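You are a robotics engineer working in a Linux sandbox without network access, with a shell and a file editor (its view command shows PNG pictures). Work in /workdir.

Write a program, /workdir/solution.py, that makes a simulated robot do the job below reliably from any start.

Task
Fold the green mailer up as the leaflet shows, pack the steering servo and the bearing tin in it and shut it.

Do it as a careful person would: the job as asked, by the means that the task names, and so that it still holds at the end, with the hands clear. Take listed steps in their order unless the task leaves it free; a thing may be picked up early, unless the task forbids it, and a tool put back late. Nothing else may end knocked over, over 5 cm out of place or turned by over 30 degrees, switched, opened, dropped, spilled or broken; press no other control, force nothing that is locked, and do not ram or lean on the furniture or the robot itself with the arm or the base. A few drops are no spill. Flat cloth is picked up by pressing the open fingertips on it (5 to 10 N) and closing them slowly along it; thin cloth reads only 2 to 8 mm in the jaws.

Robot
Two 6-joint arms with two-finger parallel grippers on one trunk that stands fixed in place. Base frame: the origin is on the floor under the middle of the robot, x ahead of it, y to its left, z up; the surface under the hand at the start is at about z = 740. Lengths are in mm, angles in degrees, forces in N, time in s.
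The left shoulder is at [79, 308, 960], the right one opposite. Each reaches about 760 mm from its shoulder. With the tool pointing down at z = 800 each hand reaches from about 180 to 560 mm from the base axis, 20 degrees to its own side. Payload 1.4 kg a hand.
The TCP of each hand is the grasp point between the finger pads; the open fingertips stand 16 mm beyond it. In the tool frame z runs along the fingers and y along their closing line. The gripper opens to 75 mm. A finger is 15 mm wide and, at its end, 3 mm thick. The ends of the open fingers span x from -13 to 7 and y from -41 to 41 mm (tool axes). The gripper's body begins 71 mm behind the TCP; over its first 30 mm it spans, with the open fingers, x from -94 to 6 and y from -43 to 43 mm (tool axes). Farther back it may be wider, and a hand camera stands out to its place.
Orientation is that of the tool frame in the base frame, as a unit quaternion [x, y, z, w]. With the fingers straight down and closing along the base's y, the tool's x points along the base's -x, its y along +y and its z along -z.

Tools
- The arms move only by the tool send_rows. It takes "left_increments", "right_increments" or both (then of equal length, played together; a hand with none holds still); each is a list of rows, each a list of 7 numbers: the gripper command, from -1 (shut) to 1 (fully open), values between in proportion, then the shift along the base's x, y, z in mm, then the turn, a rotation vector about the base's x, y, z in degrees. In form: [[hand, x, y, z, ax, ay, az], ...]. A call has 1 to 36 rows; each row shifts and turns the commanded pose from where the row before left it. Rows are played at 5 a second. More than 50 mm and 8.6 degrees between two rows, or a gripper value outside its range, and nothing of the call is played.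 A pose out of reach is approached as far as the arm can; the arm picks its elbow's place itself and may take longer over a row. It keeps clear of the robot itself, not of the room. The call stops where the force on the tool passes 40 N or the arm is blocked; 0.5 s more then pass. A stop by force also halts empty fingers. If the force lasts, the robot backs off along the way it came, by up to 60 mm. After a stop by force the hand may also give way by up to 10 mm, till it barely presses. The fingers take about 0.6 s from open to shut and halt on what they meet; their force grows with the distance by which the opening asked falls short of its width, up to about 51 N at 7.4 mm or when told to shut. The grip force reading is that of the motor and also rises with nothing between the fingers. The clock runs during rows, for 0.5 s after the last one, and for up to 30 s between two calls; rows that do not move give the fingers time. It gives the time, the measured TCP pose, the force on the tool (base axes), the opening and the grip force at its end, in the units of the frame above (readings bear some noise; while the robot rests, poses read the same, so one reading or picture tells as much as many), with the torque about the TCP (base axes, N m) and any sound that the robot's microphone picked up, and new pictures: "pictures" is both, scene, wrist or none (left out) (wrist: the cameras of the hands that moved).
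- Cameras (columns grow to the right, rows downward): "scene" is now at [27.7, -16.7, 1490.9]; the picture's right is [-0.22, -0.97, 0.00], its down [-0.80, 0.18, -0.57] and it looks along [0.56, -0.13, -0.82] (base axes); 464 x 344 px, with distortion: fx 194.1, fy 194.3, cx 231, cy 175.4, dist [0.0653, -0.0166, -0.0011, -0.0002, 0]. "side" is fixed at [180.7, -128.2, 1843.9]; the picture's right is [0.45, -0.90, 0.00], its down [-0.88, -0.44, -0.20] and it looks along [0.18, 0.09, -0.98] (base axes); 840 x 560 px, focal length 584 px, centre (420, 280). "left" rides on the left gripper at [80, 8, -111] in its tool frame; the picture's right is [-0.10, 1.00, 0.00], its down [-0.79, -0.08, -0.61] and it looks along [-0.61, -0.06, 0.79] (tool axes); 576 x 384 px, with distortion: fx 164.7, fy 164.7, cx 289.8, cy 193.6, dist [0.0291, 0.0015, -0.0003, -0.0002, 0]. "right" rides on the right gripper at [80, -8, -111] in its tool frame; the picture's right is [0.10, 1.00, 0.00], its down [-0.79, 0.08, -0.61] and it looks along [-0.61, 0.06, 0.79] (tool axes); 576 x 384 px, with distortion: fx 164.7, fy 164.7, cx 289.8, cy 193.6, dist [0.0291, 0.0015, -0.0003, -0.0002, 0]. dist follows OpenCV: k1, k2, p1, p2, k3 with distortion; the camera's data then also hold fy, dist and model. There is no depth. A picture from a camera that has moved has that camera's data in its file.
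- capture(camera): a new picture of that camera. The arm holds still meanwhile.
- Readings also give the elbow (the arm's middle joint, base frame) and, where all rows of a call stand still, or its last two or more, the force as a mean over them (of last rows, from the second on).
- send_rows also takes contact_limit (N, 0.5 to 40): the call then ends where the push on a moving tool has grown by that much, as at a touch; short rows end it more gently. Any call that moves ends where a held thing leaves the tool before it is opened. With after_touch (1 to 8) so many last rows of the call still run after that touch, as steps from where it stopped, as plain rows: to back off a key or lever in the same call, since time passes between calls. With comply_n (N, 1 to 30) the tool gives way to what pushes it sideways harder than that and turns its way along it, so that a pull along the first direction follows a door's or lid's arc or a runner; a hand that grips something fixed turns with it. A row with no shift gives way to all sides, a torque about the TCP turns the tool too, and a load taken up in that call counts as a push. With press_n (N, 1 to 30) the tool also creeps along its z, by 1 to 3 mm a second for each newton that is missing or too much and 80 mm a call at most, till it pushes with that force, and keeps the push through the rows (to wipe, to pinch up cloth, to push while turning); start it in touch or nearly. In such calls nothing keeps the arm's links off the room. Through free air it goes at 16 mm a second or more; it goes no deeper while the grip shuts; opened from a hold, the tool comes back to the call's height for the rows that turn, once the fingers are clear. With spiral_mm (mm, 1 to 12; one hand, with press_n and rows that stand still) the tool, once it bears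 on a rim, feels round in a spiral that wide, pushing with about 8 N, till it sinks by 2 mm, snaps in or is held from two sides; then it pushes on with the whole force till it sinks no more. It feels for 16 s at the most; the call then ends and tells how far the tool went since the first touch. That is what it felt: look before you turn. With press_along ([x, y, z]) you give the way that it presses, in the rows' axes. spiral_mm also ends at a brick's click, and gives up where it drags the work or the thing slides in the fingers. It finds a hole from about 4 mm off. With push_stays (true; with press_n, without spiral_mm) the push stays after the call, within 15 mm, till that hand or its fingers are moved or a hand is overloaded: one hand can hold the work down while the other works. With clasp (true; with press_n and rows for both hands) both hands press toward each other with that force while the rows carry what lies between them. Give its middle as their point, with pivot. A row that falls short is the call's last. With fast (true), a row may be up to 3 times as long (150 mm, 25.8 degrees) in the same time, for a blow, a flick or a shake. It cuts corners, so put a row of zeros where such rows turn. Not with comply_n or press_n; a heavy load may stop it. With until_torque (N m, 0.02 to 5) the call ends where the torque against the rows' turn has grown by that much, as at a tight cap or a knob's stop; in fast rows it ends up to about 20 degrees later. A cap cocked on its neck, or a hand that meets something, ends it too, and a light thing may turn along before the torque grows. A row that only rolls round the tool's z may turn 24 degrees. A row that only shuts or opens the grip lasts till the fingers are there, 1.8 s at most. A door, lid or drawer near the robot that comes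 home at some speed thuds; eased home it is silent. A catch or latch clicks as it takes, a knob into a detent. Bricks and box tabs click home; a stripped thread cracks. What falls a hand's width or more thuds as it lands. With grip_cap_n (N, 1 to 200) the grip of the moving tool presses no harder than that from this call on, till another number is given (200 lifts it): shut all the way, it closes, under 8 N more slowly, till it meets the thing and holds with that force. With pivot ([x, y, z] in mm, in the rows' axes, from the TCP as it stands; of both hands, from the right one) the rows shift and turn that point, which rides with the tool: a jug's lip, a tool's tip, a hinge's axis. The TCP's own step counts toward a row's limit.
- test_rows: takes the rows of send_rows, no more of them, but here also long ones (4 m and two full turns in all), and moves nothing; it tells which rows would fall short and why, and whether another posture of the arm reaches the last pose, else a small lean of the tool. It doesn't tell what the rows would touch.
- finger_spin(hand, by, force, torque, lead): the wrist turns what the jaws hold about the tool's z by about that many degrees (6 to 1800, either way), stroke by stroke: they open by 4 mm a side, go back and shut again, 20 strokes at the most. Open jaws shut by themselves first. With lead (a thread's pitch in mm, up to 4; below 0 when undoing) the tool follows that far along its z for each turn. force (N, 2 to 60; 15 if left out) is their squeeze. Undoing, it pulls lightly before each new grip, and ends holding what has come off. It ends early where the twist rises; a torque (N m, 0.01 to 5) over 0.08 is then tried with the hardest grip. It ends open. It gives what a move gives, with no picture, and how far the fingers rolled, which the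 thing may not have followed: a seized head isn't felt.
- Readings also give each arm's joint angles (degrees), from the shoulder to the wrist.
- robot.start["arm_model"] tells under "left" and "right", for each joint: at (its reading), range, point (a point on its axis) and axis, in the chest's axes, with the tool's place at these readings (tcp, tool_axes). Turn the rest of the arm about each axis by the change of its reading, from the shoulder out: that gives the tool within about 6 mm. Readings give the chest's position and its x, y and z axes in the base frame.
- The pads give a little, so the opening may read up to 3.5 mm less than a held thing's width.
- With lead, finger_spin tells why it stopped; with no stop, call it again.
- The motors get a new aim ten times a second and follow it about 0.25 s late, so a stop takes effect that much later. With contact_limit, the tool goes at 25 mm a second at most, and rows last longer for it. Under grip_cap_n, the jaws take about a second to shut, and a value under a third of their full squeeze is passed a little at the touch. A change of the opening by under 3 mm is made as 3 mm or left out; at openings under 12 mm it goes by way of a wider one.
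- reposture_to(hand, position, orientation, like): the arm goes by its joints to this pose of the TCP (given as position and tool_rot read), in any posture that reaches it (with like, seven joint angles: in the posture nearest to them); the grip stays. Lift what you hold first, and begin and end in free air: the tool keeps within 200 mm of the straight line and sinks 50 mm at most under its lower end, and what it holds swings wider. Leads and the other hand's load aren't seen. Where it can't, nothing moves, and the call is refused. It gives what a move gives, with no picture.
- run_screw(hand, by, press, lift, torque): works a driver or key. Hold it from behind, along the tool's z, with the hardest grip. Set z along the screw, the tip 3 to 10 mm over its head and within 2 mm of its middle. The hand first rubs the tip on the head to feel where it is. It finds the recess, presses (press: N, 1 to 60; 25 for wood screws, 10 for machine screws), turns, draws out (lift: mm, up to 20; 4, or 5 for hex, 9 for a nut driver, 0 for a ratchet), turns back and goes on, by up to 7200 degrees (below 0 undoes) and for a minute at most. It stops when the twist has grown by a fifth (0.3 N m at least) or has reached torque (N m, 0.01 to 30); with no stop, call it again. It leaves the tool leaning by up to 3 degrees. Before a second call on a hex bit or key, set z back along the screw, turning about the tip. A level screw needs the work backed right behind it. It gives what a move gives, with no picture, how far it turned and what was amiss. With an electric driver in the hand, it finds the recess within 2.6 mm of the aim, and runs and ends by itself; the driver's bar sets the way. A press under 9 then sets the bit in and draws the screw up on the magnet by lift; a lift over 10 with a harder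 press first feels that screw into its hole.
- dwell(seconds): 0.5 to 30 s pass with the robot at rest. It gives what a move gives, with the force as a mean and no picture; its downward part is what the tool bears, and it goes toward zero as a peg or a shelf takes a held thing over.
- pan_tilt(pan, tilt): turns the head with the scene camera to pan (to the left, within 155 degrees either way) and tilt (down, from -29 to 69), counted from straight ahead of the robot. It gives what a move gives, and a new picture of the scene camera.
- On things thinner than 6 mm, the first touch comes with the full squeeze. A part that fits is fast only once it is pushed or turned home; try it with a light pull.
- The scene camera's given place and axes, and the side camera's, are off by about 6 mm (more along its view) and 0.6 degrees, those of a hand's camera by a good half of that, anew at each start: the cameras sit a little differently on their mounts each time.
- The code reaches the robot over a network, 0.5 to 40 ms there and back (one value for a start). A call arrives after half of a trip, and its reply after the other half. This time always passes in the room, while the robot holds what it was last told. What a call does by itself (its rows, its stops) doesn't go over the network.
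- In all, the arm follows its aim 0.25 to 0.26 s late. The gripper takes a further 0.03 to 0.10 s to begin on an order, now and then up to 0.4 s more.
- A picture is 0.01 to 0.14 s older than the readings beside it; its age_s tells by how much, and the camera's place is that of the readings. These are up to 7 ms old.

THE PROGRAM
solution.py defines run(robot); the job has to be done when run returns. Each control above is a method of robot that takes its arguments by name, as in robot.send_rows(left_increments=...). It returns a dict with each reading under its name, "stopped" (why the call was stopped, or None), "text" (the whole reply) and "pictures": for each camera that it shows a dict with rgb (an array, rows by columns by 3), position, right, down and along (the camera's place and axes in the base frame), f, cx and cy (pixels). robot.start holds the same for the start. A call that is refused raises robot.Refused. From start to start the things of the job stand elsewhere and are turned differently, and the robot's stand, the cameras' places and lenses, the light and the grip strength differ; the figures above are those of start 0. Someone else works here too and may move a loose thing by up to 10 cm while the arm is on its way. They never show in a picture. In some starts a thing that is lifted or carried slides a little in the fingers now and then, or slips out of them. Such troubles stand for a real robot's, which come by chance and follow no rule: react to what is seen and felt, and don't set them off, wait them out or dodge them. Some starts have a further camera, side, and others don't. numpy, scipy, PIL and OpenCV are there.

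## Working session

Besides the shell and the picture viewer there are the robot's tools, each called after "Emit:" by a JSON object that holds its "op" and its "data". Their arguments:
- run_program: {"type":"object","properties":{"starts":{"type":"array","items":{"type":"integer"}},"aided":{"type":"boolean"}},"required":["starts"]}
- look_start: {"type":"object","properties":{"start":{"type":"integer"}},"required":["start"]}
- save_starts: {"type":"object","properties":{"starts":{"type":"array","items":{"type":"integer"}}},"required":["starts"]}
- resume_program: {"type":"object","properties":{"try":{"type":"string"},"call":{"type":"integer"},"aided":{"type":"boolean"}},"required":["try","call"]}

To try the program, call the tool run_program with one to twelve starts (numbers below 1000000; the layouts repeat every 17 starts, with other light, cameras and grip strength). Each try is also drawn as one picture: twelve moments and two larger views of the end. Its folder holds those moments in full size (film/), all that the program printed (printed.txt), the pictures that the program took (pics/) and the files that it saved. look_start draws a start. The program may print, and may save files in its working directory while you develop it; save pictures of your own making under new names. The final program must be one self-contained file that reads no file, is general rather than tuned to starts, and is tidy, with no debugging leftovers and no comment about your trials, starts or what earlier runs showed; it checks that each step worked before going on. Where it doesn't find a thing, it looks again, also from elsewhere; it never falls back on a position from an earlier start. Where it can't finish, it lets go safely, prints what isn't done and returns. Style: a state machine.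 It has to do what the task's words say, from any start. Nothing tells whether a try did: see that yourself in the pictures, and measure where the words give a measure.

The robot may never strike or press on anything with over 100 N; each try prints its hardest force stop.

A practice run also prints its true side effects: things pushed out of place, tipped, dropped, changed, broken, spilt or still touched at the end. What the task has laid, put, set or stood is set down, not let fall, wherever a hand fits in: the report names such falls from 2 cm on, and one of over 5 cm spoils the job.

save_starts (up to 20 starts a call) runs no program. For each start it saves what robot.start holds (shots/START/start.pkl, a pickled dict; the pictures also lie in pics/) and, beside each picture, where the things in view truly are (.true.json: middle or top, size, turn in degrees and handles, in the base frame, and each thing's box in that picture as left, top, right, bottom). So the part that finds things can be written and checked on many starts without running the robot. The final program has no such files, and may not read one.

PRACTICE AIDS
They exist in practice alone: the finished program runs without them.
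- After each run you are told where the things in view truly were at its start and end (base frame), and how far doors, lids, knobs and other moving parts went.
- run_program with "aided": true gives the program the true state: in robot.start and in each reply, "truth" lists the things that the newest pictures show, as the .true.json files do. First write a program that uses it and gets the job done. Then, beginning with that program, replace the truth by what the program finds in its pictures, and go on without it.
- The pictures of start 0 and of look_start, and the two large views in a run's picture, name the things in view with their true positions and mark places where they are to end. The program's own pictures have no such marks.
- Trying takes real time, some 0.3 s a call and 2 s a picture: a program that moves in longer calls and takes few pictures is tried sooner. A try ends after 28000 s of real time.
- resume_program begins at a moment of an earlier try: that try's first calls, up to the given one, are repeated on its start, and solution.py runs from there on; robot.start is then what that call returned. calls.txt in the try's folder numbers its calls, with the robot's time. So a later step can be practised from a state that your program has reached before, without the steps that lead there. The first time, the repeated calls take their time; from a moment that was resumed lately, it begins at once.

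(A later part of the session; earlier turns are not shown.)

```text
truly, at the start (base frame, mm): green mailer middle [471.0, 0.0, 741.0], turned -78.0 degrees; steering servo middle [559.0, 279.0, 750.0], turned -104.0 degrees; green mailer inside top [475.0, 1.0, 743.0], turned -78.0 degrees; bearing tin middle [525.0, -394.0, 748.0], turned -75.0 degrees; green mailer right front ear middle [414.0, -126.0, 741.0], turned to -0.0 degrees (shut 90.0, open 0.0); green mailer front wall middle [390.0, -18.0, 741.0], turned to 0.0 degrees (shut 90.0, open 0.0); green mailer right outer wall middle [496.0, -118.0, 741.0], turned to -0.0 degrees (shut 90.0, open 0.0); green mailer right wall top middle [503.0, -150.0, 741.0], turned to 0.0 degrees (shut 90.0, open 0.0); green mailer right inner wall middle [510.0, -182.0, 741.0], turned to 0.0 degrees (shut 90.0, open 0.0); green mailer left front ear middle [367.0, 91.0, 741.0], turned to -0.0 degrees (shut 90.0, open 0.0); green mailer right back ear middle [575.0, -91.0, 741.0], turned to 0.0 degrees (shut 90.0, open 0.0); green mailer back wall middle [553.0, 18.0, 741.0], turned to -0.0 degrees (shut 90.0, open 0.0); green mailer left outer wall middle [446.0, 118.0, 741.0], turned to -0.0 degrees (shut 90.0, open 0.0); green mailer left inner wall middle [432.0, 181.0, 741.0], turned to 0.0 degrees (shut 90.0, open 0.0); green mailer left wall top middle [439.0, 150.0, 741.0], turned to 0.0 degrees (shut 90.0, open 0.0); green mailer left back ear middle [528.0, 126.0, 741.0], turned to 0.0 degrees (shut 90.0, open 0.0)
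truly, at the end (base frame, mm): green mailer middle [388.0, 12.0, 741.0], turned -101.0 degrees; steering servo middle [399.0, 38.0, 753.0], turned 170.0 degrees; green mailer inside top [391.0, 11.0, 743.0], turned -101.0 degrees; bearing tin middle [387.0, -16.0, 751.0], turned -92.0 degrees; green mailer right wall top middle [370.0, -74.0, 801.0], turned to 79.1 degrees (shut 90.0, open 0.0); green mailer left front ear middle [375.0, 104.0, 770.0], turned to 89.5 degrees (shut 90.0, open 0.0); green mailer left wall top middle [405.0, 98.0, 801.0], turned to 85.4 degrees (shut 90.0, open 0.0); green mailer right outer wall middle [370.0, -78.0, 771.0], turned to 89.6 degrees (shut 90.0, open 0.0); green mailer right front ear middle [340.0, -68.0, 770.0], turned to 89.5 degrees (shut 90.0, open 0.0); green mailer left outer wall middle [405.0, 101.0, 771.0], turned to 89.5 degrees (shut 90.0, open 0.0); green mailer right inner wall middle [371.0, -71.0, 773.0], turned to 100.1 degrees (shut 90.0, open 0.0); green mailer right lid wing middle [373.0, -65.0, 777.0], turned to 93.7 degrees (shut 90.0, open 0.0); green mailer right back ear middle [400.0, -80.0, 769.0], turned to 89.5 degrees (shut 90.0, open 0.0); green mailer left inner wall middle [404.0, 94.0, 772.0], turned to 93.9 degrees (shut 90.0, open 0.0); green mailer left lid wing middle [403.0, 88.0, 777.0], turned to 95.2 degrees (shut 90.0, open 0.0)
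truly, parts that move: green mailer right front ear turns from 90 (shut) to 0 (open) degrees: -0 at the start, -15.1 to 143 on the way, 89.5 at the end; green mailer front wall turns from 90 (shut) to 0 (open) degrees: 0 at the start, 0 to 142.1 on the way, 89.2 at the end; green mailer right outer wall turns from 90 (shut) to 0 (open) degrees: -0 at the start, -0 to 90.4 on the way, 89.6 at the end; green mailer right wall top turns from 90 (shut) to 0 (open) degrees: 0 at the start, -0.1 to 88.3 on the way, 79.1 at the end; green mailer right inner wall turns from 90 (shut) to 0 (open) degrees: 0 at the start, 0 to 111.8 on the way, 100.1 at the end; green mailer left front ear turns from 90 (shut) to 0 (open) degrees: -0 at the start, -15.1 to 145.2 on the way, 89.5 at the end; green mailer right back ear turns from 90 (shut) to 0 (open) degrees: 0 at the start, -11.2 to 136.4 on the way, 89.5 at the end; green mailer back wall turns from 90 (shut) to 0 (open) degrees: -0 at the start, -0.1 to 91.3 on the way, 91.3 at the end
shut: the tuck flap hasn't followed the fingers
The mailer is folded, packed and shut.

start 5011: the program ran to its end; ended at 456 s after 273 calls; force stops 0; side effects: none; picture: runs/113_start5011/film.png
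truly, at the start (base frame, mm): green mailer middle [279.0, 63.0, 741.0], turned -78.0 degrees; steering servo middle [380.0, 336.0, 750.0], turned -76.0 degrees; green mailer inside top [283.0, 64.0, 743.0], turned -78.0 degrees; bearing tin middle [379.0, -311.0, 748.0], turned -120.0 degrees; green mailer right outer wall middle [304.0, -54.0, 741.0], turned to -0.0 degrees (shut 90.0, open 0.0); green mailer right wall top middle [310.0, -87.0, 741.0], turned to 0.0 degrees (shut 90.0, open 0.0); green mailer right front ear middle [221.0, -62.0, 741.0], turned to -0.0 degrees (shut 90.0, open 0.0); green mailer right inner wall middle [317.0, -118.0, 741.0], turned to 0.0 degrees (shut 90.0, open 0.0); green mailer right back ear middle [382.0, -28.0, 741.0], turned to 0.0 degrees (shut 90.0, open 0.0); green mailer front wall middle [197.0, 46.0, 741.0], turned to 0.0 degrees (shut 90.0, open 0.0); green mailer back wall middle [361.0, 81.0, 741.0], turned to -0.0 degrees (shut 90.0, open 0.0); green mailer right lid wing middle [462.0, -1.0, 741.0], turned to 0.0 degrees (shut 90.0, open 0.0); green mailer lid middle [441.0, 97.0, 741.0], turned to -0.0 degrees (shut 90.0, open 0.0); green mailer left front ear middle [176.0, 155.0, 741.0], turned to -0.0 degrees (shut 90.0, open 0.0); green mailer left outer wall middle [254.0, 181.0, 741.0], turned to -0.0 degrees (shut 90.0, open 0.0); green mailer left back ear middle [336.0, 189.0, 741.0], turned to 0.0 degrees (shut 90.0, open 0.0)
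truly, at the end (base frame, mm): green mailer middle [214.0, 37.0, 742.0], turned -78.0 degrees; steering servo middle [399.0, 435.0, 750.0], turned 3.0 degrees; green mailer inside top [218.0, 38.0, 743.0], turned -78.0 degrees; bearing tin middle [400.0, -433.0, 748.0], turned -120.0 degrees; green mailer left inner wall middle [176.0, 219.0, 742.0], turned to -0.0 degrees (shut 90.0, open 0.0); green mailer left wall top middle [182.0, 187.0, 742.0], turned to -0.0 degrees (shut 90.0, open 0.0); green mailer left back ear middle [271.0, 163.0, 742.0], turned to 0.0 degrees (shut 90.0, open 0.0); green mailer left outer wall middle [189.0, 155.0, 742.0], turned to 0.0 degrees (shut 90.0, open 0.0); green mailer right inner wall middle [252.0, -145.0, 742.0], turned to -0.0 degrees (shut 90.0, open 0.0); green mailer left lid wing middle [355.0, 170.0, 742.0], turned to 0.1 degrees (shut 90.0, open 0.0); green mailer right wall top middle [245.0, -113.0, 742.0], turned to -0.0 degrees (shut 90.0, open 0.0); green mailer left front ear middle [111.0, 129.0, 742.0], turned to 0.0 degrees (shut 90.0, open 0.0); green mailer right outer wall middle [239.0, -81.0, 742.0], turned to 0.1 degrees (shut 90.0, open 0.0); green mailer right front ear middle [156.0, -89.0, 742.0], turned to 0.0 degrees (shut 90.0, open 0.0); orange phase lead middle [603.0, -409.0, 750.0]; blue phase lead middle [604.0, 467.0, 750.0]
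truly, parts that move: green mailer right outer wall turns from 90 (shut) to 0 (open) degrees: -0 at the start, -0 to 0.1 on the way, 0.1 at the end; green mailer right wall top turns from 90 (shut) to 0 (open) degrees: 0 at the start, 0 to 0 on the way, -0 at the end; green mailer right front ear turns from 90 (shut) to 0 (open) degrees: -0 at the start, -0 to -0 on the way, 0 at the end; green mailer right inner wall turns from 90 (shut) to 0 (open) degrees: 0 at the start, 0 to 0 on the way, -0 at the end; green mailer right back ear turns from 90 (shut) to 0 (open) degrees: 0 at the start, 0 to 0 on the way, 0 at the end; green mailer front wall turns from 90 (shut) to 0 (open) degrees: 0 at the start, 0 to 0.2 on the way, 0.2 at the end; green mailer back wall turns from 90 (shut) to 0 (open) degrees: -0 at the start, -0 to 0.1 on the way, 0 at the end; green mailer right lid wing turns from 90 (shut) to 0 (open) degrees: 0 at the start, 0 to 0 on the way, 0 at the end
slide: row 1 (row 1: the arm would meet the robot's body; short by 20.0 mm and 1.0 degrees)
slide: row 1 (row 1: the arm would meet the robot's body; short by 22.0 mm and 1.0 degrees)
slide: row 1 (row 1: the arm would meet the robot's body; short by 22.0 mm and 1.0 degrees)
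slide: row 1 (row 1: the arm would meet the robot's body; short by 21.0 mm and 1.0 degrees)
slide: row 1 (row 1: the arm would meet the robot's body; short by 20.0 mm and 1.0 degrees)
slide: row 1 (row 1: the arm would meet the robot's body; short by 16.0 mm and 2.0 degrees)
slide: row 1 (row 1: the arm would meet the robot's body; short by 20.0 mm and 1.0 degrees)
slide: row 1 (row 1: the arm would meet the robot's body; short by 20.0 mm and 1.0 degrees)
slide: row 1 (row 1: the arm would meet the robot's body; short by 19.0 mm and 1.0 degrees)
slide: row 1 (row 1: the arm would meet the robot's body; short by 17.0 mm and 2.0 degrees)
Gave up at the step slide. Not done: folding the box, packing the steering servo, packing the bearing tin, shutting the lid.

start 5012: the program ran to its end; ended at 1725 s after 794 calls; force stops 0; side effects: none; picture: runs/113_start5012/film.png
truly, at the start (base frame, mm): green mailer middle [299.0, -5.0, 741.0], turned -118.0 degrees; steering servo middle [337.0, 377.0, 750.0], turned -106.0 degrees; green mailer inside top [302.0, -7.0, 743.0], turned -118.0 degrees; bearing tin middle [358.0, -277.0, 748.0], turned -97.0 degrees; green mailer left front ear middle [278.0, 131.0, 741.0], turned to -0.0 degrees (shut 90.0, open 0.0); green mailer left wall top middle [370.0, 130.0, 741.0], turned to 0.0 degrees (shut 90.0, open 0.0); green mailer left outer wall middle [355.0, 101.0, 741.0], turned to -0.0 degrees (shut 90.0, open 0.0); green mailer left inner wall middle [385.0, 159.0, 741.0], turned to 0.0 degrees (shut 90.0, open 0.0); green mailer front wall middle [225.0, 33.0, 741.0], turned to 0.0 degrees (shut 90.0, open 0.0); green mailer left back ear middle [423.0, 55.0, 741.0], turned to 0.0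 degrees (shut 90.0, open 0.0); green mailer back wall middle [373.0, -44.0, 741.0], turned to -0.0 degrees (shut 90.0, open 0.0); green mailer left lid wing middle [493.0, 7.0, 741.0], turned to 0.0 degrees (shut 90.0, open 0.0); green mailer right front ear middle [174.0, -66.0, 741.0], turned to -0.0 degrees (shut 90.0, open 0.0); green mailer right outer wall middle [243.0, -112.0, 741.0], turned to -0.0 degrees (shut 90.0, open 0.0); green mailer lid middle [445.0, -82.0, 741.0], turned to -0.0 degrees (shut 90.0, open 0.0); green mailer right inner wall middle [213.0, -170.0, 741.0], turned to 0.0 degrees (shut 90.0, open 0.0)
truly, at the end (base frame, mm): green mailer middle [402.0, 1.0, 741.0], turned -90.0 degrees; steering servo middle [428.0, 30.0, 753.0], turned 168.0 degrees; green mailer inside top [406.0, 1.0, 743.0], turned -90.0 degrees; bearing tin middle [407.0, -44.0, 751.0], turned -145.0 degrees; green mailer left wall top middle [402.0, 89.0, 800.0], turned to 93.4 degrees (shut 90.0, open 0.0); green mailer left front ear middle [372.0, 89.0, 770.0], turned to 89.5 degrees (shut 90.0, open 0.0); green mailer left lid wing middle [439.0, 81.0, 855.0], turned to 87.8 degrees (shut 90.0, open 0.0); blue phase lead middle [604.0, 467.0, 750.0]; green mailer left outer wall middle [402.0, 92.0, 771.0], turned to 89.5 degrees (shut 90.0, open 0.0); orange phase lead middle [603.0, -409.0, 750.0]; green mailer right wall top middle [401.0, -87.0, 801.0], turned to 81.1 degrees (shut 90.0, open 0.0); green mailer right front ear middle [371.0, -87.0, 770.0], turned to 89.5 degrees (shut 90.0, open 0.0); green mailer left inner wall middle [402.0, 85.0, 771.0], turned to 85.9 degrees (shut 90.0, open 0.0); green mailer right lid wing middle [438.0, -78.0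, 855.0], turned to 92.5 degrees (shut 90.0, open 0.0); green mailer right outer wall middle [401.0, -90.0, 771.0], turned to 89.6 degrees (shut 90.0, open 0.0); yellow phase lead middle [603.0, 557.0, 750.0]
truly, parts that move: green mailer left front ear turns from 90 (shut) to 0 (open) degrees: -0 at the start, -13.8 to 144.1 on the way, 89.5 at the end; green mailer left wall top turns from 90 (shut) to 0 (open) degrees: 0 at the start, -0.1 to 98.6 on the way, 93.4 at the end; green mailer left outer wall turns from 90 (shut) to 0 (open) degrees: -0 at the start, -0 to 90.4 on the way, 89.5 at the end; green mailer left inner wall turns from 90 (shut) to 0 (open) degrees: 0 at the start, 0 to 107.2 on the way, 85.9 at the end; green mailer front wall turns from 90 (shut) to 0 (open) degrees: 0 at the start, 0 to 141.5 on the way, 89.8 at the end; green mailer left back ear turns from 90 (shut) to 0 (open) degrees: 0 at the start, -0.8 to 141 on the way, 89.5 at the end; green mailer back wall turns from 90 (shut) to 0 (open) degrees: -0 at the start, -0 to 91.3 on the way, 89.3 at the end; green mailer left lid wing turns from 90 (shut) to 0 (open) degrees: 0 at the start, 0 to 157.5 on the way, 87.8 at the end
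shut: the lid doesn't come down freely
shut: the lid doesn't come down freely
Gave up at the step shut. Not done: shutting the lid.
```

View /workdir/runs/113_start5011/film.png

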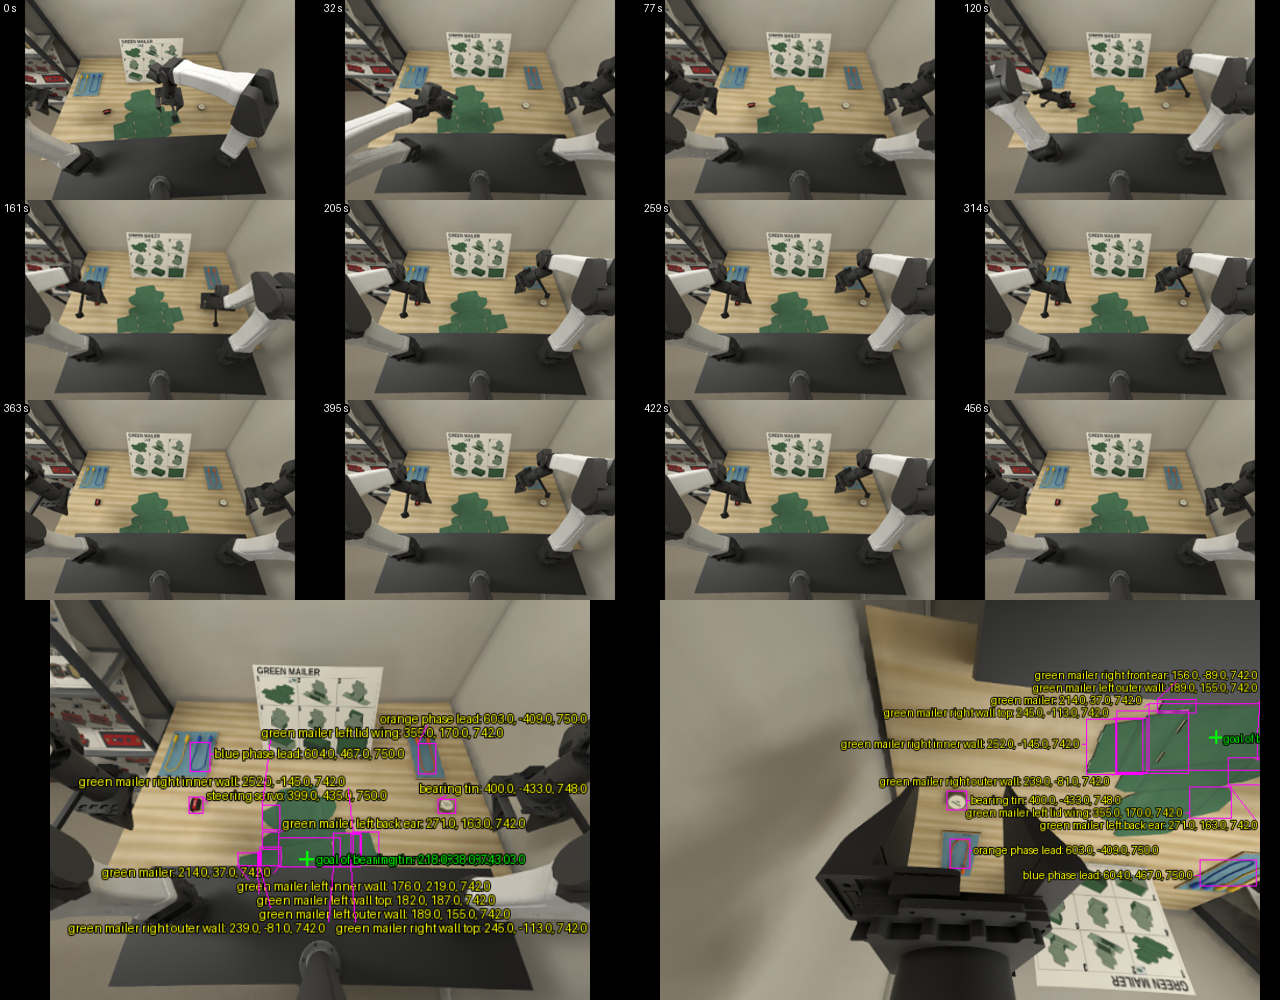

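View /workdir/runs/113_start5012/film.png

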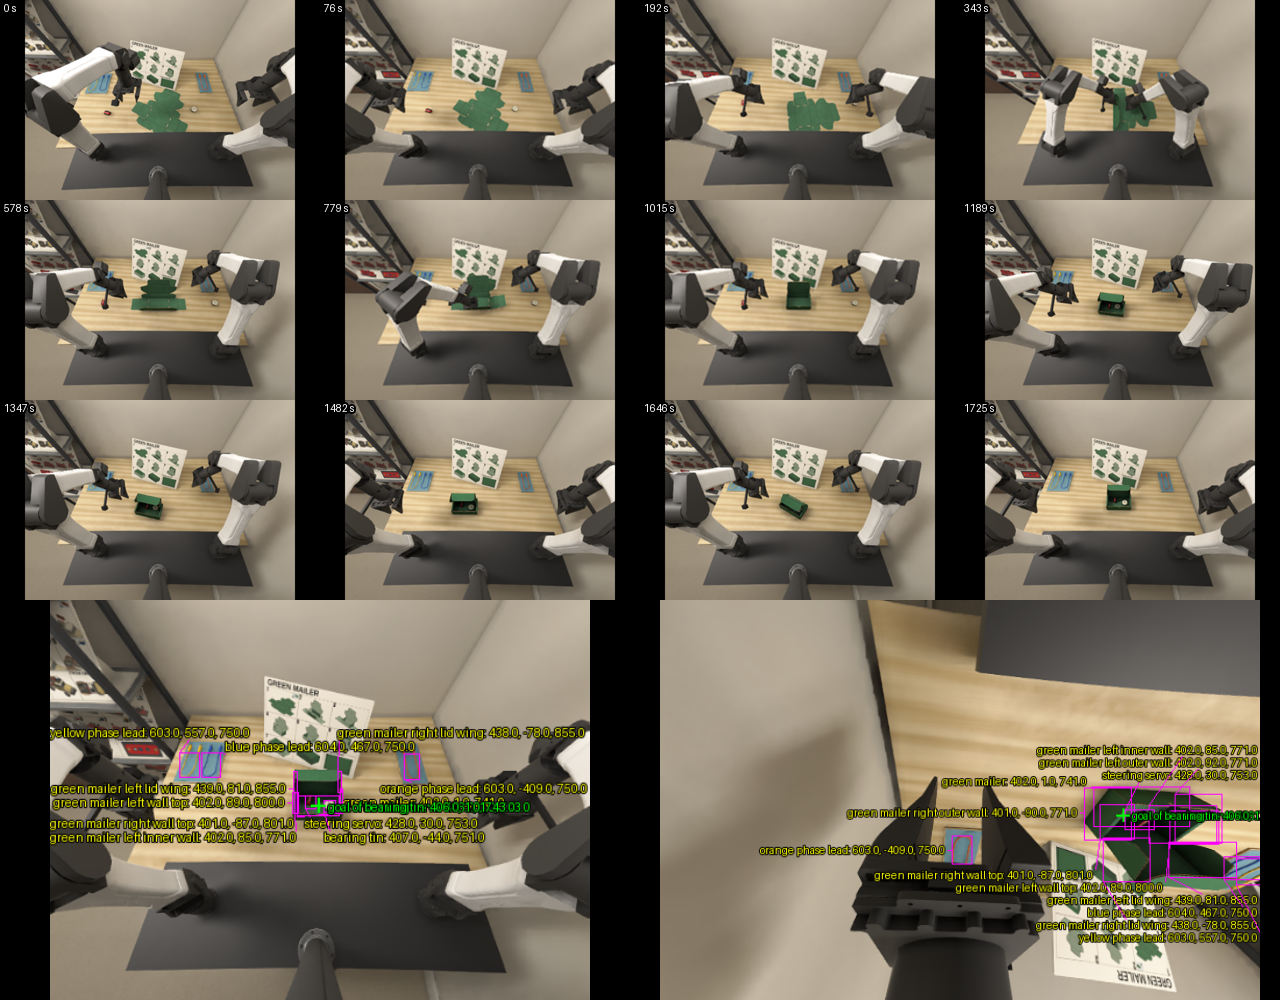

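```bash
cd /workdir && cat src/k_job.py src/f_bench.py
```

```text
# ------------------------------------------------------------------ the state machine

class Job(Packing):
    """A state is the name of a method with its arguments.

        learn -> inspect -> a step -> inspect -> ... -> done
        any state, on trouble -> recover -> inspect
        any state, once its tries are used up -> give_up

    The state inspect checks in new pictures what the last step has done, and picks the next one by that."""

    USUAL_TRIES = 4
    TRIES = dict(slide=10, spin=5, crack_front=8, shift=10, seek=8, clear=6, pack=6, inspect=150, recover=25)

    def __init__(self, robot):
        super().__init__(robot)
        self.state, self.tries = ("learn",), Counter()
        self.troubles = (Trouble, robot.Refused, ValueError)  # the last from a fit or a path that has no solution

    def run(self):
        while self.state[0] not in ("done", "give_up"):
            self.state = self.step(*self.state)
        self.finish()

    def step(self, name, *arguments):
        """Runs a state and gives the next one."""
        key = (name, *[a for a in arguments if isinstance(a, (Hand, Thing))])
        self.tries[key] += 1
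        if self.tries[key] > self.TRIES.get(name, self.USUAL_TRIES):
            return "give_up", name
        try:
            return getattr(self, name)(*arguments) or ("inspect",)
        except self.troubles as trouble:
            print(f"{name}: {trouble}")
            return ("recover",)

    def let_go(self):
        """Sets down what is held, opens the jaws and gets the hands clear."""
        if self.held:
            self.put_back()
        openings = {hand: min(hand.width + 14, 75) if hand.width > 1 else 0 for hand in self.hands}
        self.rig.move({hand: [Way(push=RELAXED), Way(opening=opening, rows=3)] for hand, opening in openings.items()},
                      grip_cap_n=FULL_GRIP)
        self.park(*self.hands)

    def finish(self):
        """Gets the hands clear and tells how far the job has got."""
        for _ in range(self.USUAL_TRIES):
            try:
                self.let_go()
                break
            except self.troubles as trouble:
                print(f"letting go: {trouble}")
        if self.state[0] == "done":
            print("The mailer is folded, packed and shut.")
            return
        undone = ["folding the box"] * (len(self.locked) < 2)
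        undone += [f"packing the {thing.name}" for thing in self.things if thing not in self.packed]
        print(f"Gave up at the step {self.state[1]}. Not done: {', '.join(undone + ['shutting the lid'])}.")

    def recover(self):
        """Lets go and finds the mailer again from afar."""
        self.upset = True
        self.let_go()
        self.rig.agree()
        if self.table is None:
            return ("learn",)
        self.mailer = search_place(self.mailer, [self.rig.survey()])
        return ("inspect",)

    def inspect(self):
        """Looks at the mailer with all three cameras and gives the first step that is still to do."""
        scene = self.observe(*self.hands)
        self.note_locked()
        self.note_packed(scene)
        if self.mailer.tipped:
            return ("raise_back",) if abs(self.mailer.axes[1, 1]) > 0.8 else ("set_upright",)
        return self.next_flat() or self.next_wall() or self.next_lid() or ("done",)

    def off(self, goal, distance, angle):
        """Whether the mailer lies farther than that from where it is wanted."""
        return norm(goal.origin - self.mailer.origin) > distance or abs(wrap(goal.yaw - self.mailer.yaw)) > angle

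    def short_of(self, crease, good, enough, *key):
        """Whether a crease needs more folding: below good at first, below enough after two tries."""
        return self.mailer.angles[crease] < (good if self.tries[key] < 2 else enough)

    def next_flat(self):
        """The steps for which the mailer lies sideways."""
        angles = self.mailer.angles
        if angles["back"] > 22:
            return None
        for thing in self.things:
            if thing.place is None:
                return "seek", thing
            if abs(thing.place[1]) < ASIDE - 30:
                return "clear", thing
        goal = self.sideways()
        if angles["front"] < 45 and self.off(goal, 20, 180):
            return ("slide",)
        if angles["front"] < 45 and self.off(goal, np.inf, 7):
            return ("spin",)
        if angles["front"] < 6:
            return ("crack_front",)
        if self.short_of("front", 78, 70, "fold_front"):
            return ("fold_front",)
        if angles["back"] > 5:
            return ("raise_back",)
        return ("shift", goal) if self.off(goal, 30, 10) else ("crack_back",)

    def next_wall(self):
        """The steps that make the box, with its lid at the back."""
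        angles = self.mailer.angles
        if len(self.locked) == 2:
            return None
        bare = all(angles[name] < 45 for name in CREASES if "ear" in name)
        if bare and self.short_of("back", 78, 68, "fold_back"):
            goal = self.work_place(-90, 362)
            return ("shift", goal) if self.off(goal, 18, 6) else ("fold_back",)
        goal = self.work_place(-90, 400)
        if self.off(goal, 15, 5):
            return "shift", goal
        open_sides = [hand for hand in (self.right, self.left) if hand not in self.locked]
        for hand in open_sides:
            walls = [wall for wall in ("back", "front")
                     if self.short_of(f"{wall}_ear{hand.mark}", 68, 55, "fold_ears", hand)]
            if walls:
                return "fold_ears", hand, walls
        return "make_side", open_sides[0]

    def next_lid(self):
        """Packing and shutting."""
        angles = self.mailer.angles
        if angles["lid"] > 68:
            return ("press_lid", self.right) if angles["lid"] < 85 else None
        if angles["lid"] > 15:
            return ("open_lid",)
        goal = self.work_place(-90, 400)
        if self.off(goal, 20, 6):
            return "shift", goal
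        for hand in (self.right, self.left):
            if self.short_of("wing" + hand.mark, 84, 78, "fold_wing", hand):
                return "fold_wing", hand
        for thing in self.things:
            if thing not in self.packed:
                return "seek" if thing.place is None else "pack", thing
        return ("crack_tuck",) if angles["tuck"] < 28 else ("shut",)


# ------------------------------------------------------------------ what all steps share

RELAXED = np.zeros(3)
FULL_GRIP = 200
LEAFLET_SLOPE = 0.2  # it stands at the back of the table and leans away
DETOURS = [vec(x, 0, z) for x, z in ((0, 0), (0, 35), (-35, 0), (-35, 35), (0, 70),
                                     (-70, 0), (-70, 50), (0, 110), (35, 35))]


def stand_off(tool, normal):
    """How far the shut fingertips reach from TIP along a normal."""
    return 6 * abs(tool[:, 0] @ normal) + 3 * abs(tool[:, 1] @ normal)


def pad_reach(tool, across, normal):
    """How far one open finger, whose back looks across, reaches from the end of its pad along a normal."""
    return 6 * abs(tool[:, 0] @ normal) + max(0, -3 * across @ normal)


def toward(axis, way):
    """The axis or its opposite, whichever points along the way."""
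    return axis if axis @ way > 0 else -axis


class Bench:
    """The rig, what is known of the table and the things on it, and the moves that all steps are made of."""

    def __init__(self, robot):
        self.rig = Rig(robot)
        self.left, self.right = self.hands = self.rig.hands
        self.mailer, self.table, self.things = None, None, things_to_pack()
        self.locked = set()  # the hands whose side walls have clicked home
        self.last_seen = dict.fromkeys(CREASES, 0)  # the creases' angles in the latest pictures
        self.upset = False  # whether trouble may have changed any crease since
        self.alarm = None  # where a hand's camera last showed the mailer to have moved to
        self.held = None  # a hand, the thing in it and where it was taken
        self.packed = {}  # the things seen in the box, and where they lie along it

    def other(self, hand):
        return self.right if hand is self.left else self.left

    def lid_side(self):
        """The hand that the lid points to while the mailer lies sideways."""
        return self.left if self.mailer.axes[1, 1] > 0 else self.right

    def outward(self, hand):
        """The way from the box to a hand's side, while the lid is at the back."""
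        return -hand.side * self.mailer.axes[:, 0]

    def lean(self, hand, inward, ahead, bearing):
        """A posture that is square to the mailer."""
        return turn(EZ, (self.mailer.yaw + 45) % 90 - 45) @ posture(hand.side, inward, ahead, bearing)

    def go(self, hand, *ways, **options):
        self.rig.move({hand: ways}, **options)

    def clearance(self, hand, ways):
        """How near the hand comes, along these waypoints, to the card, the robot and what stands at the back."""
        try:
            middles, radii = hand.balls(*hand.trace(ways, 20, 7)[:2])
        except Trouble:
            return -np.inf
        other, (x, y, z) = self.other(hand), middles.T
        their_middles, their_radii = other.balls(other.aim[None], vec(other.opening))
        gaps = [(norm(middles[:, None] - their_middles, axis=2) - their_radii).min(1) - 15, z - TABLE + 15,
                np.hypot(np.maximum(x - STAND, 0), np.maximum(z - STAND_TOP, 0))]
        if self.mailer:
            gaps.append(cKDTree(self.mailer.cloud()).query(middles)[0])
            gaps.append(np.maximum(self.table.far + LEAFLET_SLOPE * (z - TABLE) - x, abs(y) - 260))
        return (np.min(gaps, 0) - radii).min()

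    def route(self, hand, before, first, last, after):
        """Waypoints from first to last, straight or by the least detour that keeps clear, between other waypoints."""
        best = (-np.inf, [*before, first, last, *after])
        for rank, detour in enumerate(DETOURS):
            middle = [hand.eased(way.tip + detour, way.tool, way.opening) for way in (first, last)] if rank else []
            ways = [*before, first, *middle, last, *after]
            score = min(self.clearance(hand, ways), 25) - rank
            if score > best[0]:
                best = score, ways
            if best[0] >= 24 - rank:
                break
        return best[1]

    def withdraw(self, goals):
        """Draws each hand back along its fingers, then out to its side, then to its goal."""
        paths = {}
        for hand, goal in goals.items():
            tip, tool = hand.aimed()
            clear = tip - tool[:, 2] * np.clip((TABLE + 80 - tip[2]) / max(-tool[2, 2], 0.1), 0, 130)
            clear[0] = max(clear[0], STAND + 55)
            aside = vec(min(clear[0], 400), goal.tip[1], max(clear[2], goal.tip[2] - 30))
            first, last = hand.eased(clear, tool), hand.eased(aside, tool)
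            paths[hand] = self.route(hand, [Way(push=RELAXED)], first, last, [goal, Way(rows=2)])
        self.rig.move(paths, pace=40, grip_cap_n=FULL_GRIP)

    def park(self, *hands):
        """Takes hands out of the scene camera's view of the table."""
        self.withdraw({hand: Way(vec(240, 440 * hand.side, TABLE + 210), posture(hand.side, 0, 0, 0))
                       for hand in hands})

    def stand_by(self, *hands):
        """Takes hands to where their cameras see all of the mailer, and no wall edge-on for both."""
        m, goals = self.mailer, {}
        for hand in hands:
            out = 230 + 70 * max(0, hand.side * m.axes[1, 1]) + max(0, hand.side * m.origin[1])
            ahead, lean = (80, (35, 12, 42)) if hand is self.right and m.axes[0, 1] > 0.7 else (-20, (25, 15, 0))
            spot = vec(np.clip(m.origin[0], 355, 420) + ahead, hand.side * out, TABLE + 130)
            goals[hand] = hand.eased(spot, posture(hand.side, *lean))
        self.withdraw(goals)

    def observe(self, *hands):
        """Finds the mailer's place and creases anew. Gives the scene camera's view."""
        self.stand_by(*hands)
        m, views = self.mailer, [self.rig.survey()] + [self.rig.look(hand) for hand in hands]
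        fixed = [name + hand.mark for hand in self.locked for name in LOCKED] + ["front", "back"] * bool(self.locked)
        changed = {name: angle for name, angle in self.last_seen.items() if abs(angle - m.angles[name]) > 3}
        doubtful = [name for name in CREASES if name not in fixed and (self.upset or name in changed)]
        as_before = m.copy(**{name: changed[name] for name in doubtful if name in changed})
        found = recognise([m, as_before] if changed else [m], views, doubtful, fixed)
        if share_seen(found, views) < 0.93 and found.angles["front"] > 45 and not self.locked:
            rocked = [Mailer(m.origin, m.yaw, {**m.angles, "back": back}, not m.tipped) for back in (15, 30)]
            found = recognise(rocked, views, ["back"], fixed)
        if share_seen(found, views) < 0.93:
            raise Trouble("the mailer doesn't look as expected")
        self.mailer, self.last_seen, self.upset = found, dict(found.angles), False
        return views[0]

    def confirm(self, hand):
        """Checks with a hand's camera that the mailer still lies where it was seen.

        The same finding again, after all cameras have had a new look, is this camera's own error."""
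        views = [self.rig.look(hand)]
        found = search_place(self.mailer, views)
        better = agreement(found, views) > 1.07 * agreement(self.mailer, views) + 500
        if better and found.gap(self.mailer) > 10 and not (self.alarm and found.gap(self.alarm) < 10):
            self.alarm = found
            raise Trouble("the mailer has moved")

    def approach(self, hand, tip, tool, opening):
        """Turns the hand where it stands, then brings it in."""
        first, last = hand.eased(hand.aimed()[0], tool, opening), hand.eased(tip, tool)
        self.go(hand, *self.route(hand, [], first, last, [Way(rows=2)]), pace=40)

    def descend(self, hand, tip, tool, run_up):
        """Comes down from above and along the fingers to a place just short of a touch."""
        self.go(hand, Way(tip - run_up * tool[:, 2], tool), Way(tip, rows=4), Way(rows=1))
        self.rig.settle([hand])

    def press(self, hand, spot, tool, force, check=True):
        """Holds the card down at a spot with shut fingers."""
        self.approach(hand, spot + 85 * EZ, tool, 0)
        if check:
            self.confirm(hand)
        self.go(hand, Way(spot + 8 * EZ, tool, rows=5), Way(rows=1))
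        self.rig.settle([hand], 2.5)
        self.go(hand, Way(spot, rows=2), Way(push=-force * EZ), Way(rows=1))

    def lift_off(self, hand, height):
        """Ends a press and draws the hand back along its fingers."""
        tip, tool = hand.aimed()
        back = [tip + 5 * EZ + tool[:, 2] * rise / tool[2, 2] for rise in (3, height - 5)]
        self.go(hand, Way(push=RELAXED, rows=4), Way(back[0], rows=2), hand.eased(back[1], tool))

    def grip_front(self, hand, x, depth, tool, opening=40, upright=False, cap=FULL_GRIP, check=True):
        """Takes the front wall by its faces, and sets it upright if asked. Gives the place of the grip."""
        m = self.mailer
        spot = m.point("front", x, depth - 113, CARD / 2)
        above = spot - (depth + 14) * tool[:, 2]
        self.approach(hand, vec(*(above - 25 * tool[:, 2])[:2], TABLE + 100), tool, opening)
        if check:
            self.confirm(hand)
        self.descend(hand, above, tool, 25)
        if upright:
            m.angles["front"] = 88
        held = m.point("front", x, depth - 113, CARD / 2)
        self.go(hand, Way(spot, rows=4), Way(held, opening=0, rows=3), Way(rows=3), grip_cap_n=cap)
        if not 1 < hand.width < 9:
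            raise Trouble("the front wall isn't in the jaws")
        return held

    def release_front(self, hand):
        tip, tool = hand.aimed()
        self.go(hand, Way(push=RELAXED, rows=2), Way(opening=26, rows=3), Way(tip - 40 * tool[:, 2]),
                grip_cap_n=FULL_GRIP)

    def behind(self, crease, angle, panel, x, y, tool, effort=1, gap=0):
        """A waypoint with the shut fingers on a panel's outer face, pushing a crease to that angle."""
        m = self.mailer.copy(**{crease: angle})
        spot, normal, (pivot, axis) = m.point(panel, x, y), m.normal(panel), m.crease(crease)
        tip = spot - normal * (stand_off(tool, normal) + gap)
        tip[2] = max(tip[2], TABLE + 1 + stand_off(tool, EZ))
        moment = CREASE_LENGTHS[crease.rstrip("RL")] * 1.3 * np.radians(0.45 * angle + 4)
        return Way(tip, tool, push=effort * normal * moment / (np.cross(spot - pivot, normal) @ axis), rows=1)

    def tipping(self, crease, tip, tool, follow):
        """Waypoints, by angle and force, that tip the box about a crease whose panel is held down."""
        pivot, axis = self.mailer.crease(crease)

        def way(angle, force):
            lever = turn(-axis, angle) @ (tip - pivot)
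            push = force * unit(np.cross(-axis, lever))
            return Way(pivot + lever, turn(-axis, follow * angle) @ tool, push=push, rows=1)
        return way
```

```bash
cd /workdir && cat runs/113_start5012/printed.txt; cat src/i_lid.py; ls runs/113_start5012/ runs/113_start5012/film; head -c 1500 runs/113_start5012/calls.txt
```

```text
shut: the lid doesn't come down freely
shut: the lid doesn't come down freely
Gave up at the step shut. Not done: shutting the lid.
# ------------------------------------------------------------------ steps: the lid

LID_BACK = -30  # how far the lid is bent back for it to stay upright
TUCK_FOLD = 122  # how far the tuck flap is bent while the lid comes down


def cradle(mailer, flap, x, y, tool, gap):
    """A waypoint with one finger on the outer face of a flap of the lid and the other gap behind the lid."""
    normal, lid = mailer.normal(flap), mailer.normal("lid")
    across = toward(tool[:, 1], -lid)
    pad = mailer.point(flap, x, y) - normal * pad_reach(tool, across, normal)
    opening = min(60, ((pad - mailer.point("lid", 0, 113)) @ lid + gap + 6 * abs(tool[:, 0] @ lid)) / -(across @ lid))
    return Way(pad + across * opening / 2, tool, opening, rows=1)


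class Closing(Folding):
    """The wings, the tuck flap and the lid."""

    def hold_front(self, hand):
        """Holds the box down by its front wall."""
        self.grip_front(hand, -53 * hand.side, 20, self.lean(hand, 27, 0, 90), opening=25)
        self.go(hand, Way(push=-5 * EZ), Way(rows=1))

    def fold_wing(self, hand):
        """Pinches a wing against the lid."""
        m, holder, out = self.mailer, self.other(hand), self.outward(hand)
        wing, tool = "wing" + hand.mark, self.lean(hand, 58, 0, 90)

        def way(angle, effort=1):
            folded = m.copy(**{wing: angle})
            force = effort * np.interp(angle, [0, 15, 30, 110, 130], [0, 4, 2, 3, 0]) * folded.normal(wing)
            gap = np.interp(angle, [0, 85, 110, 130], [45, 20, 10, 0])
            return cradle(folded, wing, -115 * hand.side, 174, tool, gap)._replace(push=force)

        if self.packed:
            self.hold_front(holder)
        else:
            self.press(holder, m.to_world([0, -8, CARD]), self.lean(holder, 30, 10, 90), 15)
        start = min(m.angles[wing], 60) if m.angles[wing] > 20 else 0
        first = way(start - 14, 0)
        self.approach(hand, first.tip + 70 * out + vec(-40, 0, 20), tool, first.opening)
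        self.go(hand, Way(first.tip + 50 * out), Way(first.tip, rows=4), Way(rows=1))
        for stretch in ((start - 8, start + 40, 13), (start + 46, 106, 11), (111, 161, 10)):
            self.go(hand, *map(way, np.linspace(*stretch)), Way(rows=2))
        self.rig.wait(18)
        m.angles[wing] = 91
        self.go(hand, *[way(a, 0) for a in range(147, 74, -12)], Way(way(75).tip + 70 * out + 10 * EZ))
        if self.packed:
            self.release_front(holder)
        else:
            self.go(holder, Way(push=RELAXED, rows=3), Way(m.to_world([0, -33, 80])))

    def beside_lid(self, hand, angle):
        """Tool axes for reaching in from the side to the lid's end, rolled by that angle with the lid."""
        return turn(self.mailer.axes[:, 0], angle) @ self.lean(hand, 53, 0, 90)

    def crack_tuck(self):
        """Takes the tuck flap by its faces and twists it forward."""
        m, hand, holder = self.mailer, self.right, self.left

        def way(angle, effort=1):
            bent = m.copy(lid=m.angles["lid"] + effort * np.interp(angle, [0, 15, 40, 80], [0, 2, -2, -8]), tuck=angle)
            tool = self.beside_lid(hand, bent.angles["back"] - 90 + bent.angles["lid"] + angle)
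            push = np.interp(angle, [0, 15, 80], [0, 1.5, 3]) * m.axes[:, 1] - np.interp(angle, [0, 8], [0, 3]) * EZ
            return Way(bent.point("tuck", 48, 250, CARD / 2), tool, push=effort * push, rows=1)

        self.hold_front(holder)
        first = way(m.angles["tuck"], 0)
        self.approach(hand, first.tip + 80 * self.outward(hand) + vec(-40, 0, 35), first.tool, 40)
        self.go(hand, Way(first.tip - 40 * first.tool[:, 2]), Way(first.tip, rows=4),
                Way(opening=0, rows=2), Way(rows=3))
        if not 1 < hand.width < 9:
            raise Trouble("the tuck flap isn't in the jaws")
        twisting = map(way, np.arange(m.angles["tuck"] + 4, 79, 4))
        self.go(hand, *[step for step in twisting if hand.reaches([step])], Way(rows=2))
        self.rig.wait(6)
        last, m.angles["tuck"] = way(42, 0), 38
        self.go(hand, *[way(a, 0) for a in (64, 57, 49)], last,
                Way(opening=25, rows=2), Way(last.tip - 55 * last.tool[:, 2]))
        self.release_front(holder)

    def open_lid(self):
        """Pushes a lid that has sprung half open back by the tuck flap's edge, so that it can be shut anew."""
        m, hand, holder = self.mailer, self.right, self.left
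        start, tool = m.angles["lid"], self.lean(hand, 40, 0, 90)

        def way(lid, force, gap=0):
            edge = m.copy(lid=lid).point("tuck", 0, 270.5, CARD / 2)
            return Way(edge + 24 * tool[:, 2] - (6 + gap) * m.axes[:, 1], tool, push=force * m.axes[:, 1], rows=1)

        self.press(holder, m.to_world([-87 * holder.side, -42, 62]), self.lean(holder, 45, 0, 0), 10)
        first = way(start, 0, 18)
        self.approach(hand, first.tip - 70 * tool[:, 2], tool, 0)
        self.go(hand, Way(first.tip, rows=4), way(start, 0)._replace(rows=3))
        self.go(hand, *[way(a, 2) for a in np.linspace(start - 2, LID_BACK, 24)], Way(rows=2))
        self.rig.wait(12)
        m.angles["lid"] = 0
        self.go(hand, *[way(a, 0) for a in np.linspace(LID_BACK + 4, 16, 10)],
                Way(way(16, 0, 12).tip - 70 * tool[:, 2]))
        self.lift_off(holder, 40)

    def shut(self):
        """One hand bends the tuck flap in, the other takes it over and lowers the lid, the first presses it home."""
        self.fork_tuck(self.right)
        self.pinch_tuck(self.left)
        self.lower_lid(self.left)
        self.press_lid(self.right, self.left)

    def fork_tuck(self, hand):
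        """Bends the tuck flap down with one finger on its face and the other before its edge."""
        m, lag = self.mailer, 59  # the fingers stand at that angle to the flap
        lid, start, x = m.angles["lid"], m.angles["tuck"], -42 * hand.side

        def way(angle, lower, force, slack):
            bent = m.copy(lid=lid + lower, tuck=angle)
            tool = self.beside_lid(hand, m.angles["back"] - 90 + lid + lower + angle - lag)
            flap = bent.placements()["tuck"][0]
            opening = 23 * np.sin(np.radians(lag)) + 3 * np.cos(np.radians(lag)) + slack
            pad = bent.point("tuck", x, 247.5) - flap[:, 2] * 6 * abs(tool[:, 0] @ flap[:, 2])
            push = force * unit(np.interp(angle, [80, 115], [0.15, 0.3]) * m.axes[:, 1] - EZ)
            return Way(pad + toward(tool[:, 1], flap[:, 1]) * opening / 2, tool, opening, push, rows=1)

        def bending(angle, extra):
            force = np.interp(angle - start, [0, 10, 30, 45], [1, 2.7, 4.1, 4.8])
            return way(angle, np.interp(angle - start, [0, 8, 60], [2, 6, 5]), force + extra, 1.5)

        def touched(angles):
            return m.copy(lid=angles[0], tuck=angles[1]).point("tuck", x, 247.5)

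        def felt(angle):
            """The angles of the lid and the flap, going by where the fingers are."""
            aimed = [lid + 5, angle]
            spot = touched(aimed) + hand.miss()
            return least_squares(lambda angles: touched(angles) - spot, aimed).x

        first = way(start, 0, 0, 9)
        up = toward(unit(np.cross(m.axes[:, 0], first.tool[:, 1])), EZ)
        self.approach(hand, first.tip + 35 * up + 90 * self.outward(hand), first.tool, first.opening)
        self.confirm(hand)
        self.go(hand, *[hand.eased(first.tip + gap * up, first.tool)._replace(rows=4) for gap in (35, 8)], Way(rows=1))
        self.rig.settle([hand], 2.5)
        extra = 0
        for angles in [*np.array_split(np.linspace(start, 104, 18), 6), [104], [104]]:
            self.go(hand, *[bending(angle, extra) for angle in angles], Way(rows=2))
            state = felt(angles[-1])
            extra = np.clip(extra + 0.05 * (lid + 5 + angles[-1] - state.sum()), -1, 2.5)
            if state[1] > 96:
                break
        m.angles["lid"], m.angles["tuck"] = state
        if not 88 < m.angles["tuck"] < 122:
            raise Trouble("the tuck flap hasn't followed the fingers")

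    def on_tuck(self, hand, lid, tuck, gap, push):
        """A waypoint with one finger on the tuck flap and the other gap behind the lid."""
        bent, tool = self.mailer.copy(lid=lid, tuck=tuck), self.beside_lid(hand, 0.87 * lid - 22)
        return cradle(bent, "tuck", -37 * hand.side, 253, tool, gap)._replace(push=push)

    def pinch_tuck(self, hand):
        """Takes the bent flap over from the other hand, and folds it on till it and the lid are between the fingers."""
        m, helper, out = self.mailer, self.other(hand), self.outward(hand)
        lid, start = m.angles["lid"], m.angles["tuck"]

        def way(angle):
            down = unit(np.interp(angle, [112, TUCK_FOLD], [0.28, 0]) * m.axes[:, 1] - EZ)
            push = np.interp(angle, [90, 110, TUCK_FOLD], [4.8, 5.3, 4.8]) * down
            return self.on_tuck(hand, lid, angle, np.interp(angle, [100, 112, TUCK_FOLD], [16, 10, 0]), push)

        first = way(start)
        up = toward(unit(np.cross(m.axes[:, 0], first.tool[:, 1])), EZ)
        self.approach(hand, first.tip + 70 * out + 45 * up, first.tool, first.opening)
        self.go(hand, Way(first.tip + 35 * up), Way(first.tip + 16 * up, rows=3), Way(rows=1))
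        self.rig.settle([hand], 2.5)
        self.go(hand, Way(first.tip, rows=4), Way(push=0.5 * first.push, rows=2), Way(rows=1))
        (tip, tool), normal = helper.aimed(), m.normal("tuck")
        self.rig.move({hand: [Way(push=first.push, rows=3)],
                       helper: [Way(push=RELAXED, rows=3), Way(tip - 24 * normal, rows=3),
                                Way(tip - 45 * normal - 110 * out, turn(m.axes[:, 0], -30) @ tool)]})
        for angles in np.array_split(np.linspace(min(start + 3, TUCK_FOLD), TUCK_FOLD, 10), 2):
            self.go(hand, *map(way, angles), Way(rows=2))
        if hand.width > hand.opening + 7 or hand.miss()[2] < -18:
            raise Trouble("the tuck flap isn't pinched by its face")
        m.angles["tuck"] = TUCK_FOLD

    def lower_lid(self, hand):
        """Carries the pinched flap and lid down till the flap is in the box."""
        m = self.mailer

        def way(lid):
            cracking = np.interp(lid, [3, 15, 25], [0, 1, 0]) * m.copy(lid=lid).normal("lid")
            return self.on_tuck(hand, lid, TUCK_FOLD, 0, cracking - np.interp(lid, [18, 35, 55], [5.3, 3, 2]) * EZ)

        for angles in (np.linspace(m.angles["lid"] + 3, 30, 8), np.linspace(34, 54, 6), np.linspace(57, 68, 4)):
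            self.go(hand, *map(way, angles), Way(rows=2))
            m.angles["lid"] = angles[-1]
            if norm(hand.miss()) > 24:
                raise Trouble("the lid doesn't come down freely")
        for _ in range(3):
            if hand.miss()[2] > -0.5:
                self.go(hand, Way(push=hand.push - load(1.5 * EZ), rows=2), Way(rows=2))

    def press_lid(self, hand, carrier=None):
        """Presses the lid down flat; a hand that carries it lets go once it is held."""
        m, tool, start = self.mailer, self.lean(hand, 50, 0, 90), self.mailer.angles["lid"]

        def way(angle, effort):
            return self.behind("lid", angle, "lid", -35 * hand.side, 180, tool, effort)

        first = way(start - 8, 0)
        self.go(hand, Way(first.tip + 60 * self.outward(hand) + 50 * EZ, tool, 0), Way(first.tip, rows=4),
                way(start - 4, 1), way(start, 2), Way(rows=1))
        if not -16 < hand.miss()[2] < 10:
            raise Trouble("the lid isn't felt where it should be")
        if carrier:
            (tip, axes), out = carrier.aimed(), self.outward(carrier)
            self.go(carrier, Way(opening=carrier.opening + 12, push=RELAXED, rows=3),
                    Way(tip + 45 * out - 10 * axes[:, 2], opening=carrier.opening + 16, rows=5),
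                    Way(tip + 110 * out - 10 * axes[:, 2] + 20 * EZ, turn(m.axes[:, 0], -15) @ axes))
        self.go(hand, *[way(a, 2) for a in np.linspace(start + 2, 90, 8)], Way(push=-10 * EZ), Way(rows=2))
        self.rig.wait(15)
        m.angles.update(lid=90, tuck=90)
        self.lift_off(hand, 60)


runs/113_start5012/:
calls.txt
film
film.png
pics
printed.txt
solution.py

runs/113_start5012/film:
00_0s.png
01_76s.png
02_192s.png
03_343s.png
04_578s.png
05_779s.png
06_1015s.png
07_1189s.png
08_1347s.png
09_1482s.png
10_1646s.png
11_1725s.png
1 3.5 s send_rows
2 4.5 s pan_tilt
3 4.6 s capture
4 8.2 s send_rows
5 8.2 s capture
6 11.2 s send_rows
7 11.2 s capture
8 13.8 s send_rows
9 13.8 s capture
10 18.3 s send_rows
11 18.4 s capture
12 21.7 s send_rows
13 21.7 s capture
14 25.0 s send_rows
15 25.1 s capture
16 29.2 s send_rows
17 29.2 s capture
18 32.0 s send_rows
19 32.0 s capture
20 35.7 s send_rows
21 35.7 s capture
22 40.4 s send_rows
23 43.7 s send_rows
24 43.7 s capture
25 46.6 s send_rows
26 46.7 s capture
27 49.3 s send_rows
28 49.4 s capture
29 53.7 s send_rows
30 53.8 s capture
31 57.1 s send_rows
32 57.1 s capture
33 60.4 s send_rows
34 60.5 s capture
35 64.6 s send_rows
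36 64.6 s capture
37 67.6 s send_rows
38 67.7 s capture
39 71.4 s send_rows
40 71.4 s capture
41 76.1 s send_rows
42 76.2 s capture
43 92.8 s send_rows
44 92.9 s capture
45 92.9 s capture
46 93.0 s capture
47 97.1 s send_rows
48 98.3 s send_rows
49 99.0 s send_rows
50 100.0 s send_rows
51 100.9 s send_rows
52 101.9 s send_rows
53 102.8 s send_rows
54 102.9 s capture
55 105.0 s send_rows
56 105.8 s send_rows
57 106.7 s send_rows
58 107.7 s send_rows
59 107.7 s capture
60 110.3 s send_rows
61 114.5 s send_rows
62 118.0 s send_rows
63 119.6 s send_rows
64 121.0 s send_rows
65 122.3 s send_rows
66 125.9 s send_rows
67 126.0 s capture
68 126.0 s capture
69 126.1 s capture
70 128.9 s send_rows
71 130.0 s send_rows
72 130.8 s send_rows
73 131.8 s send_rows
74 132.7 s send_rows
75 133.7 s send_rows
76 133.7 s capture
77 135.9 s send_rows
78 13
```

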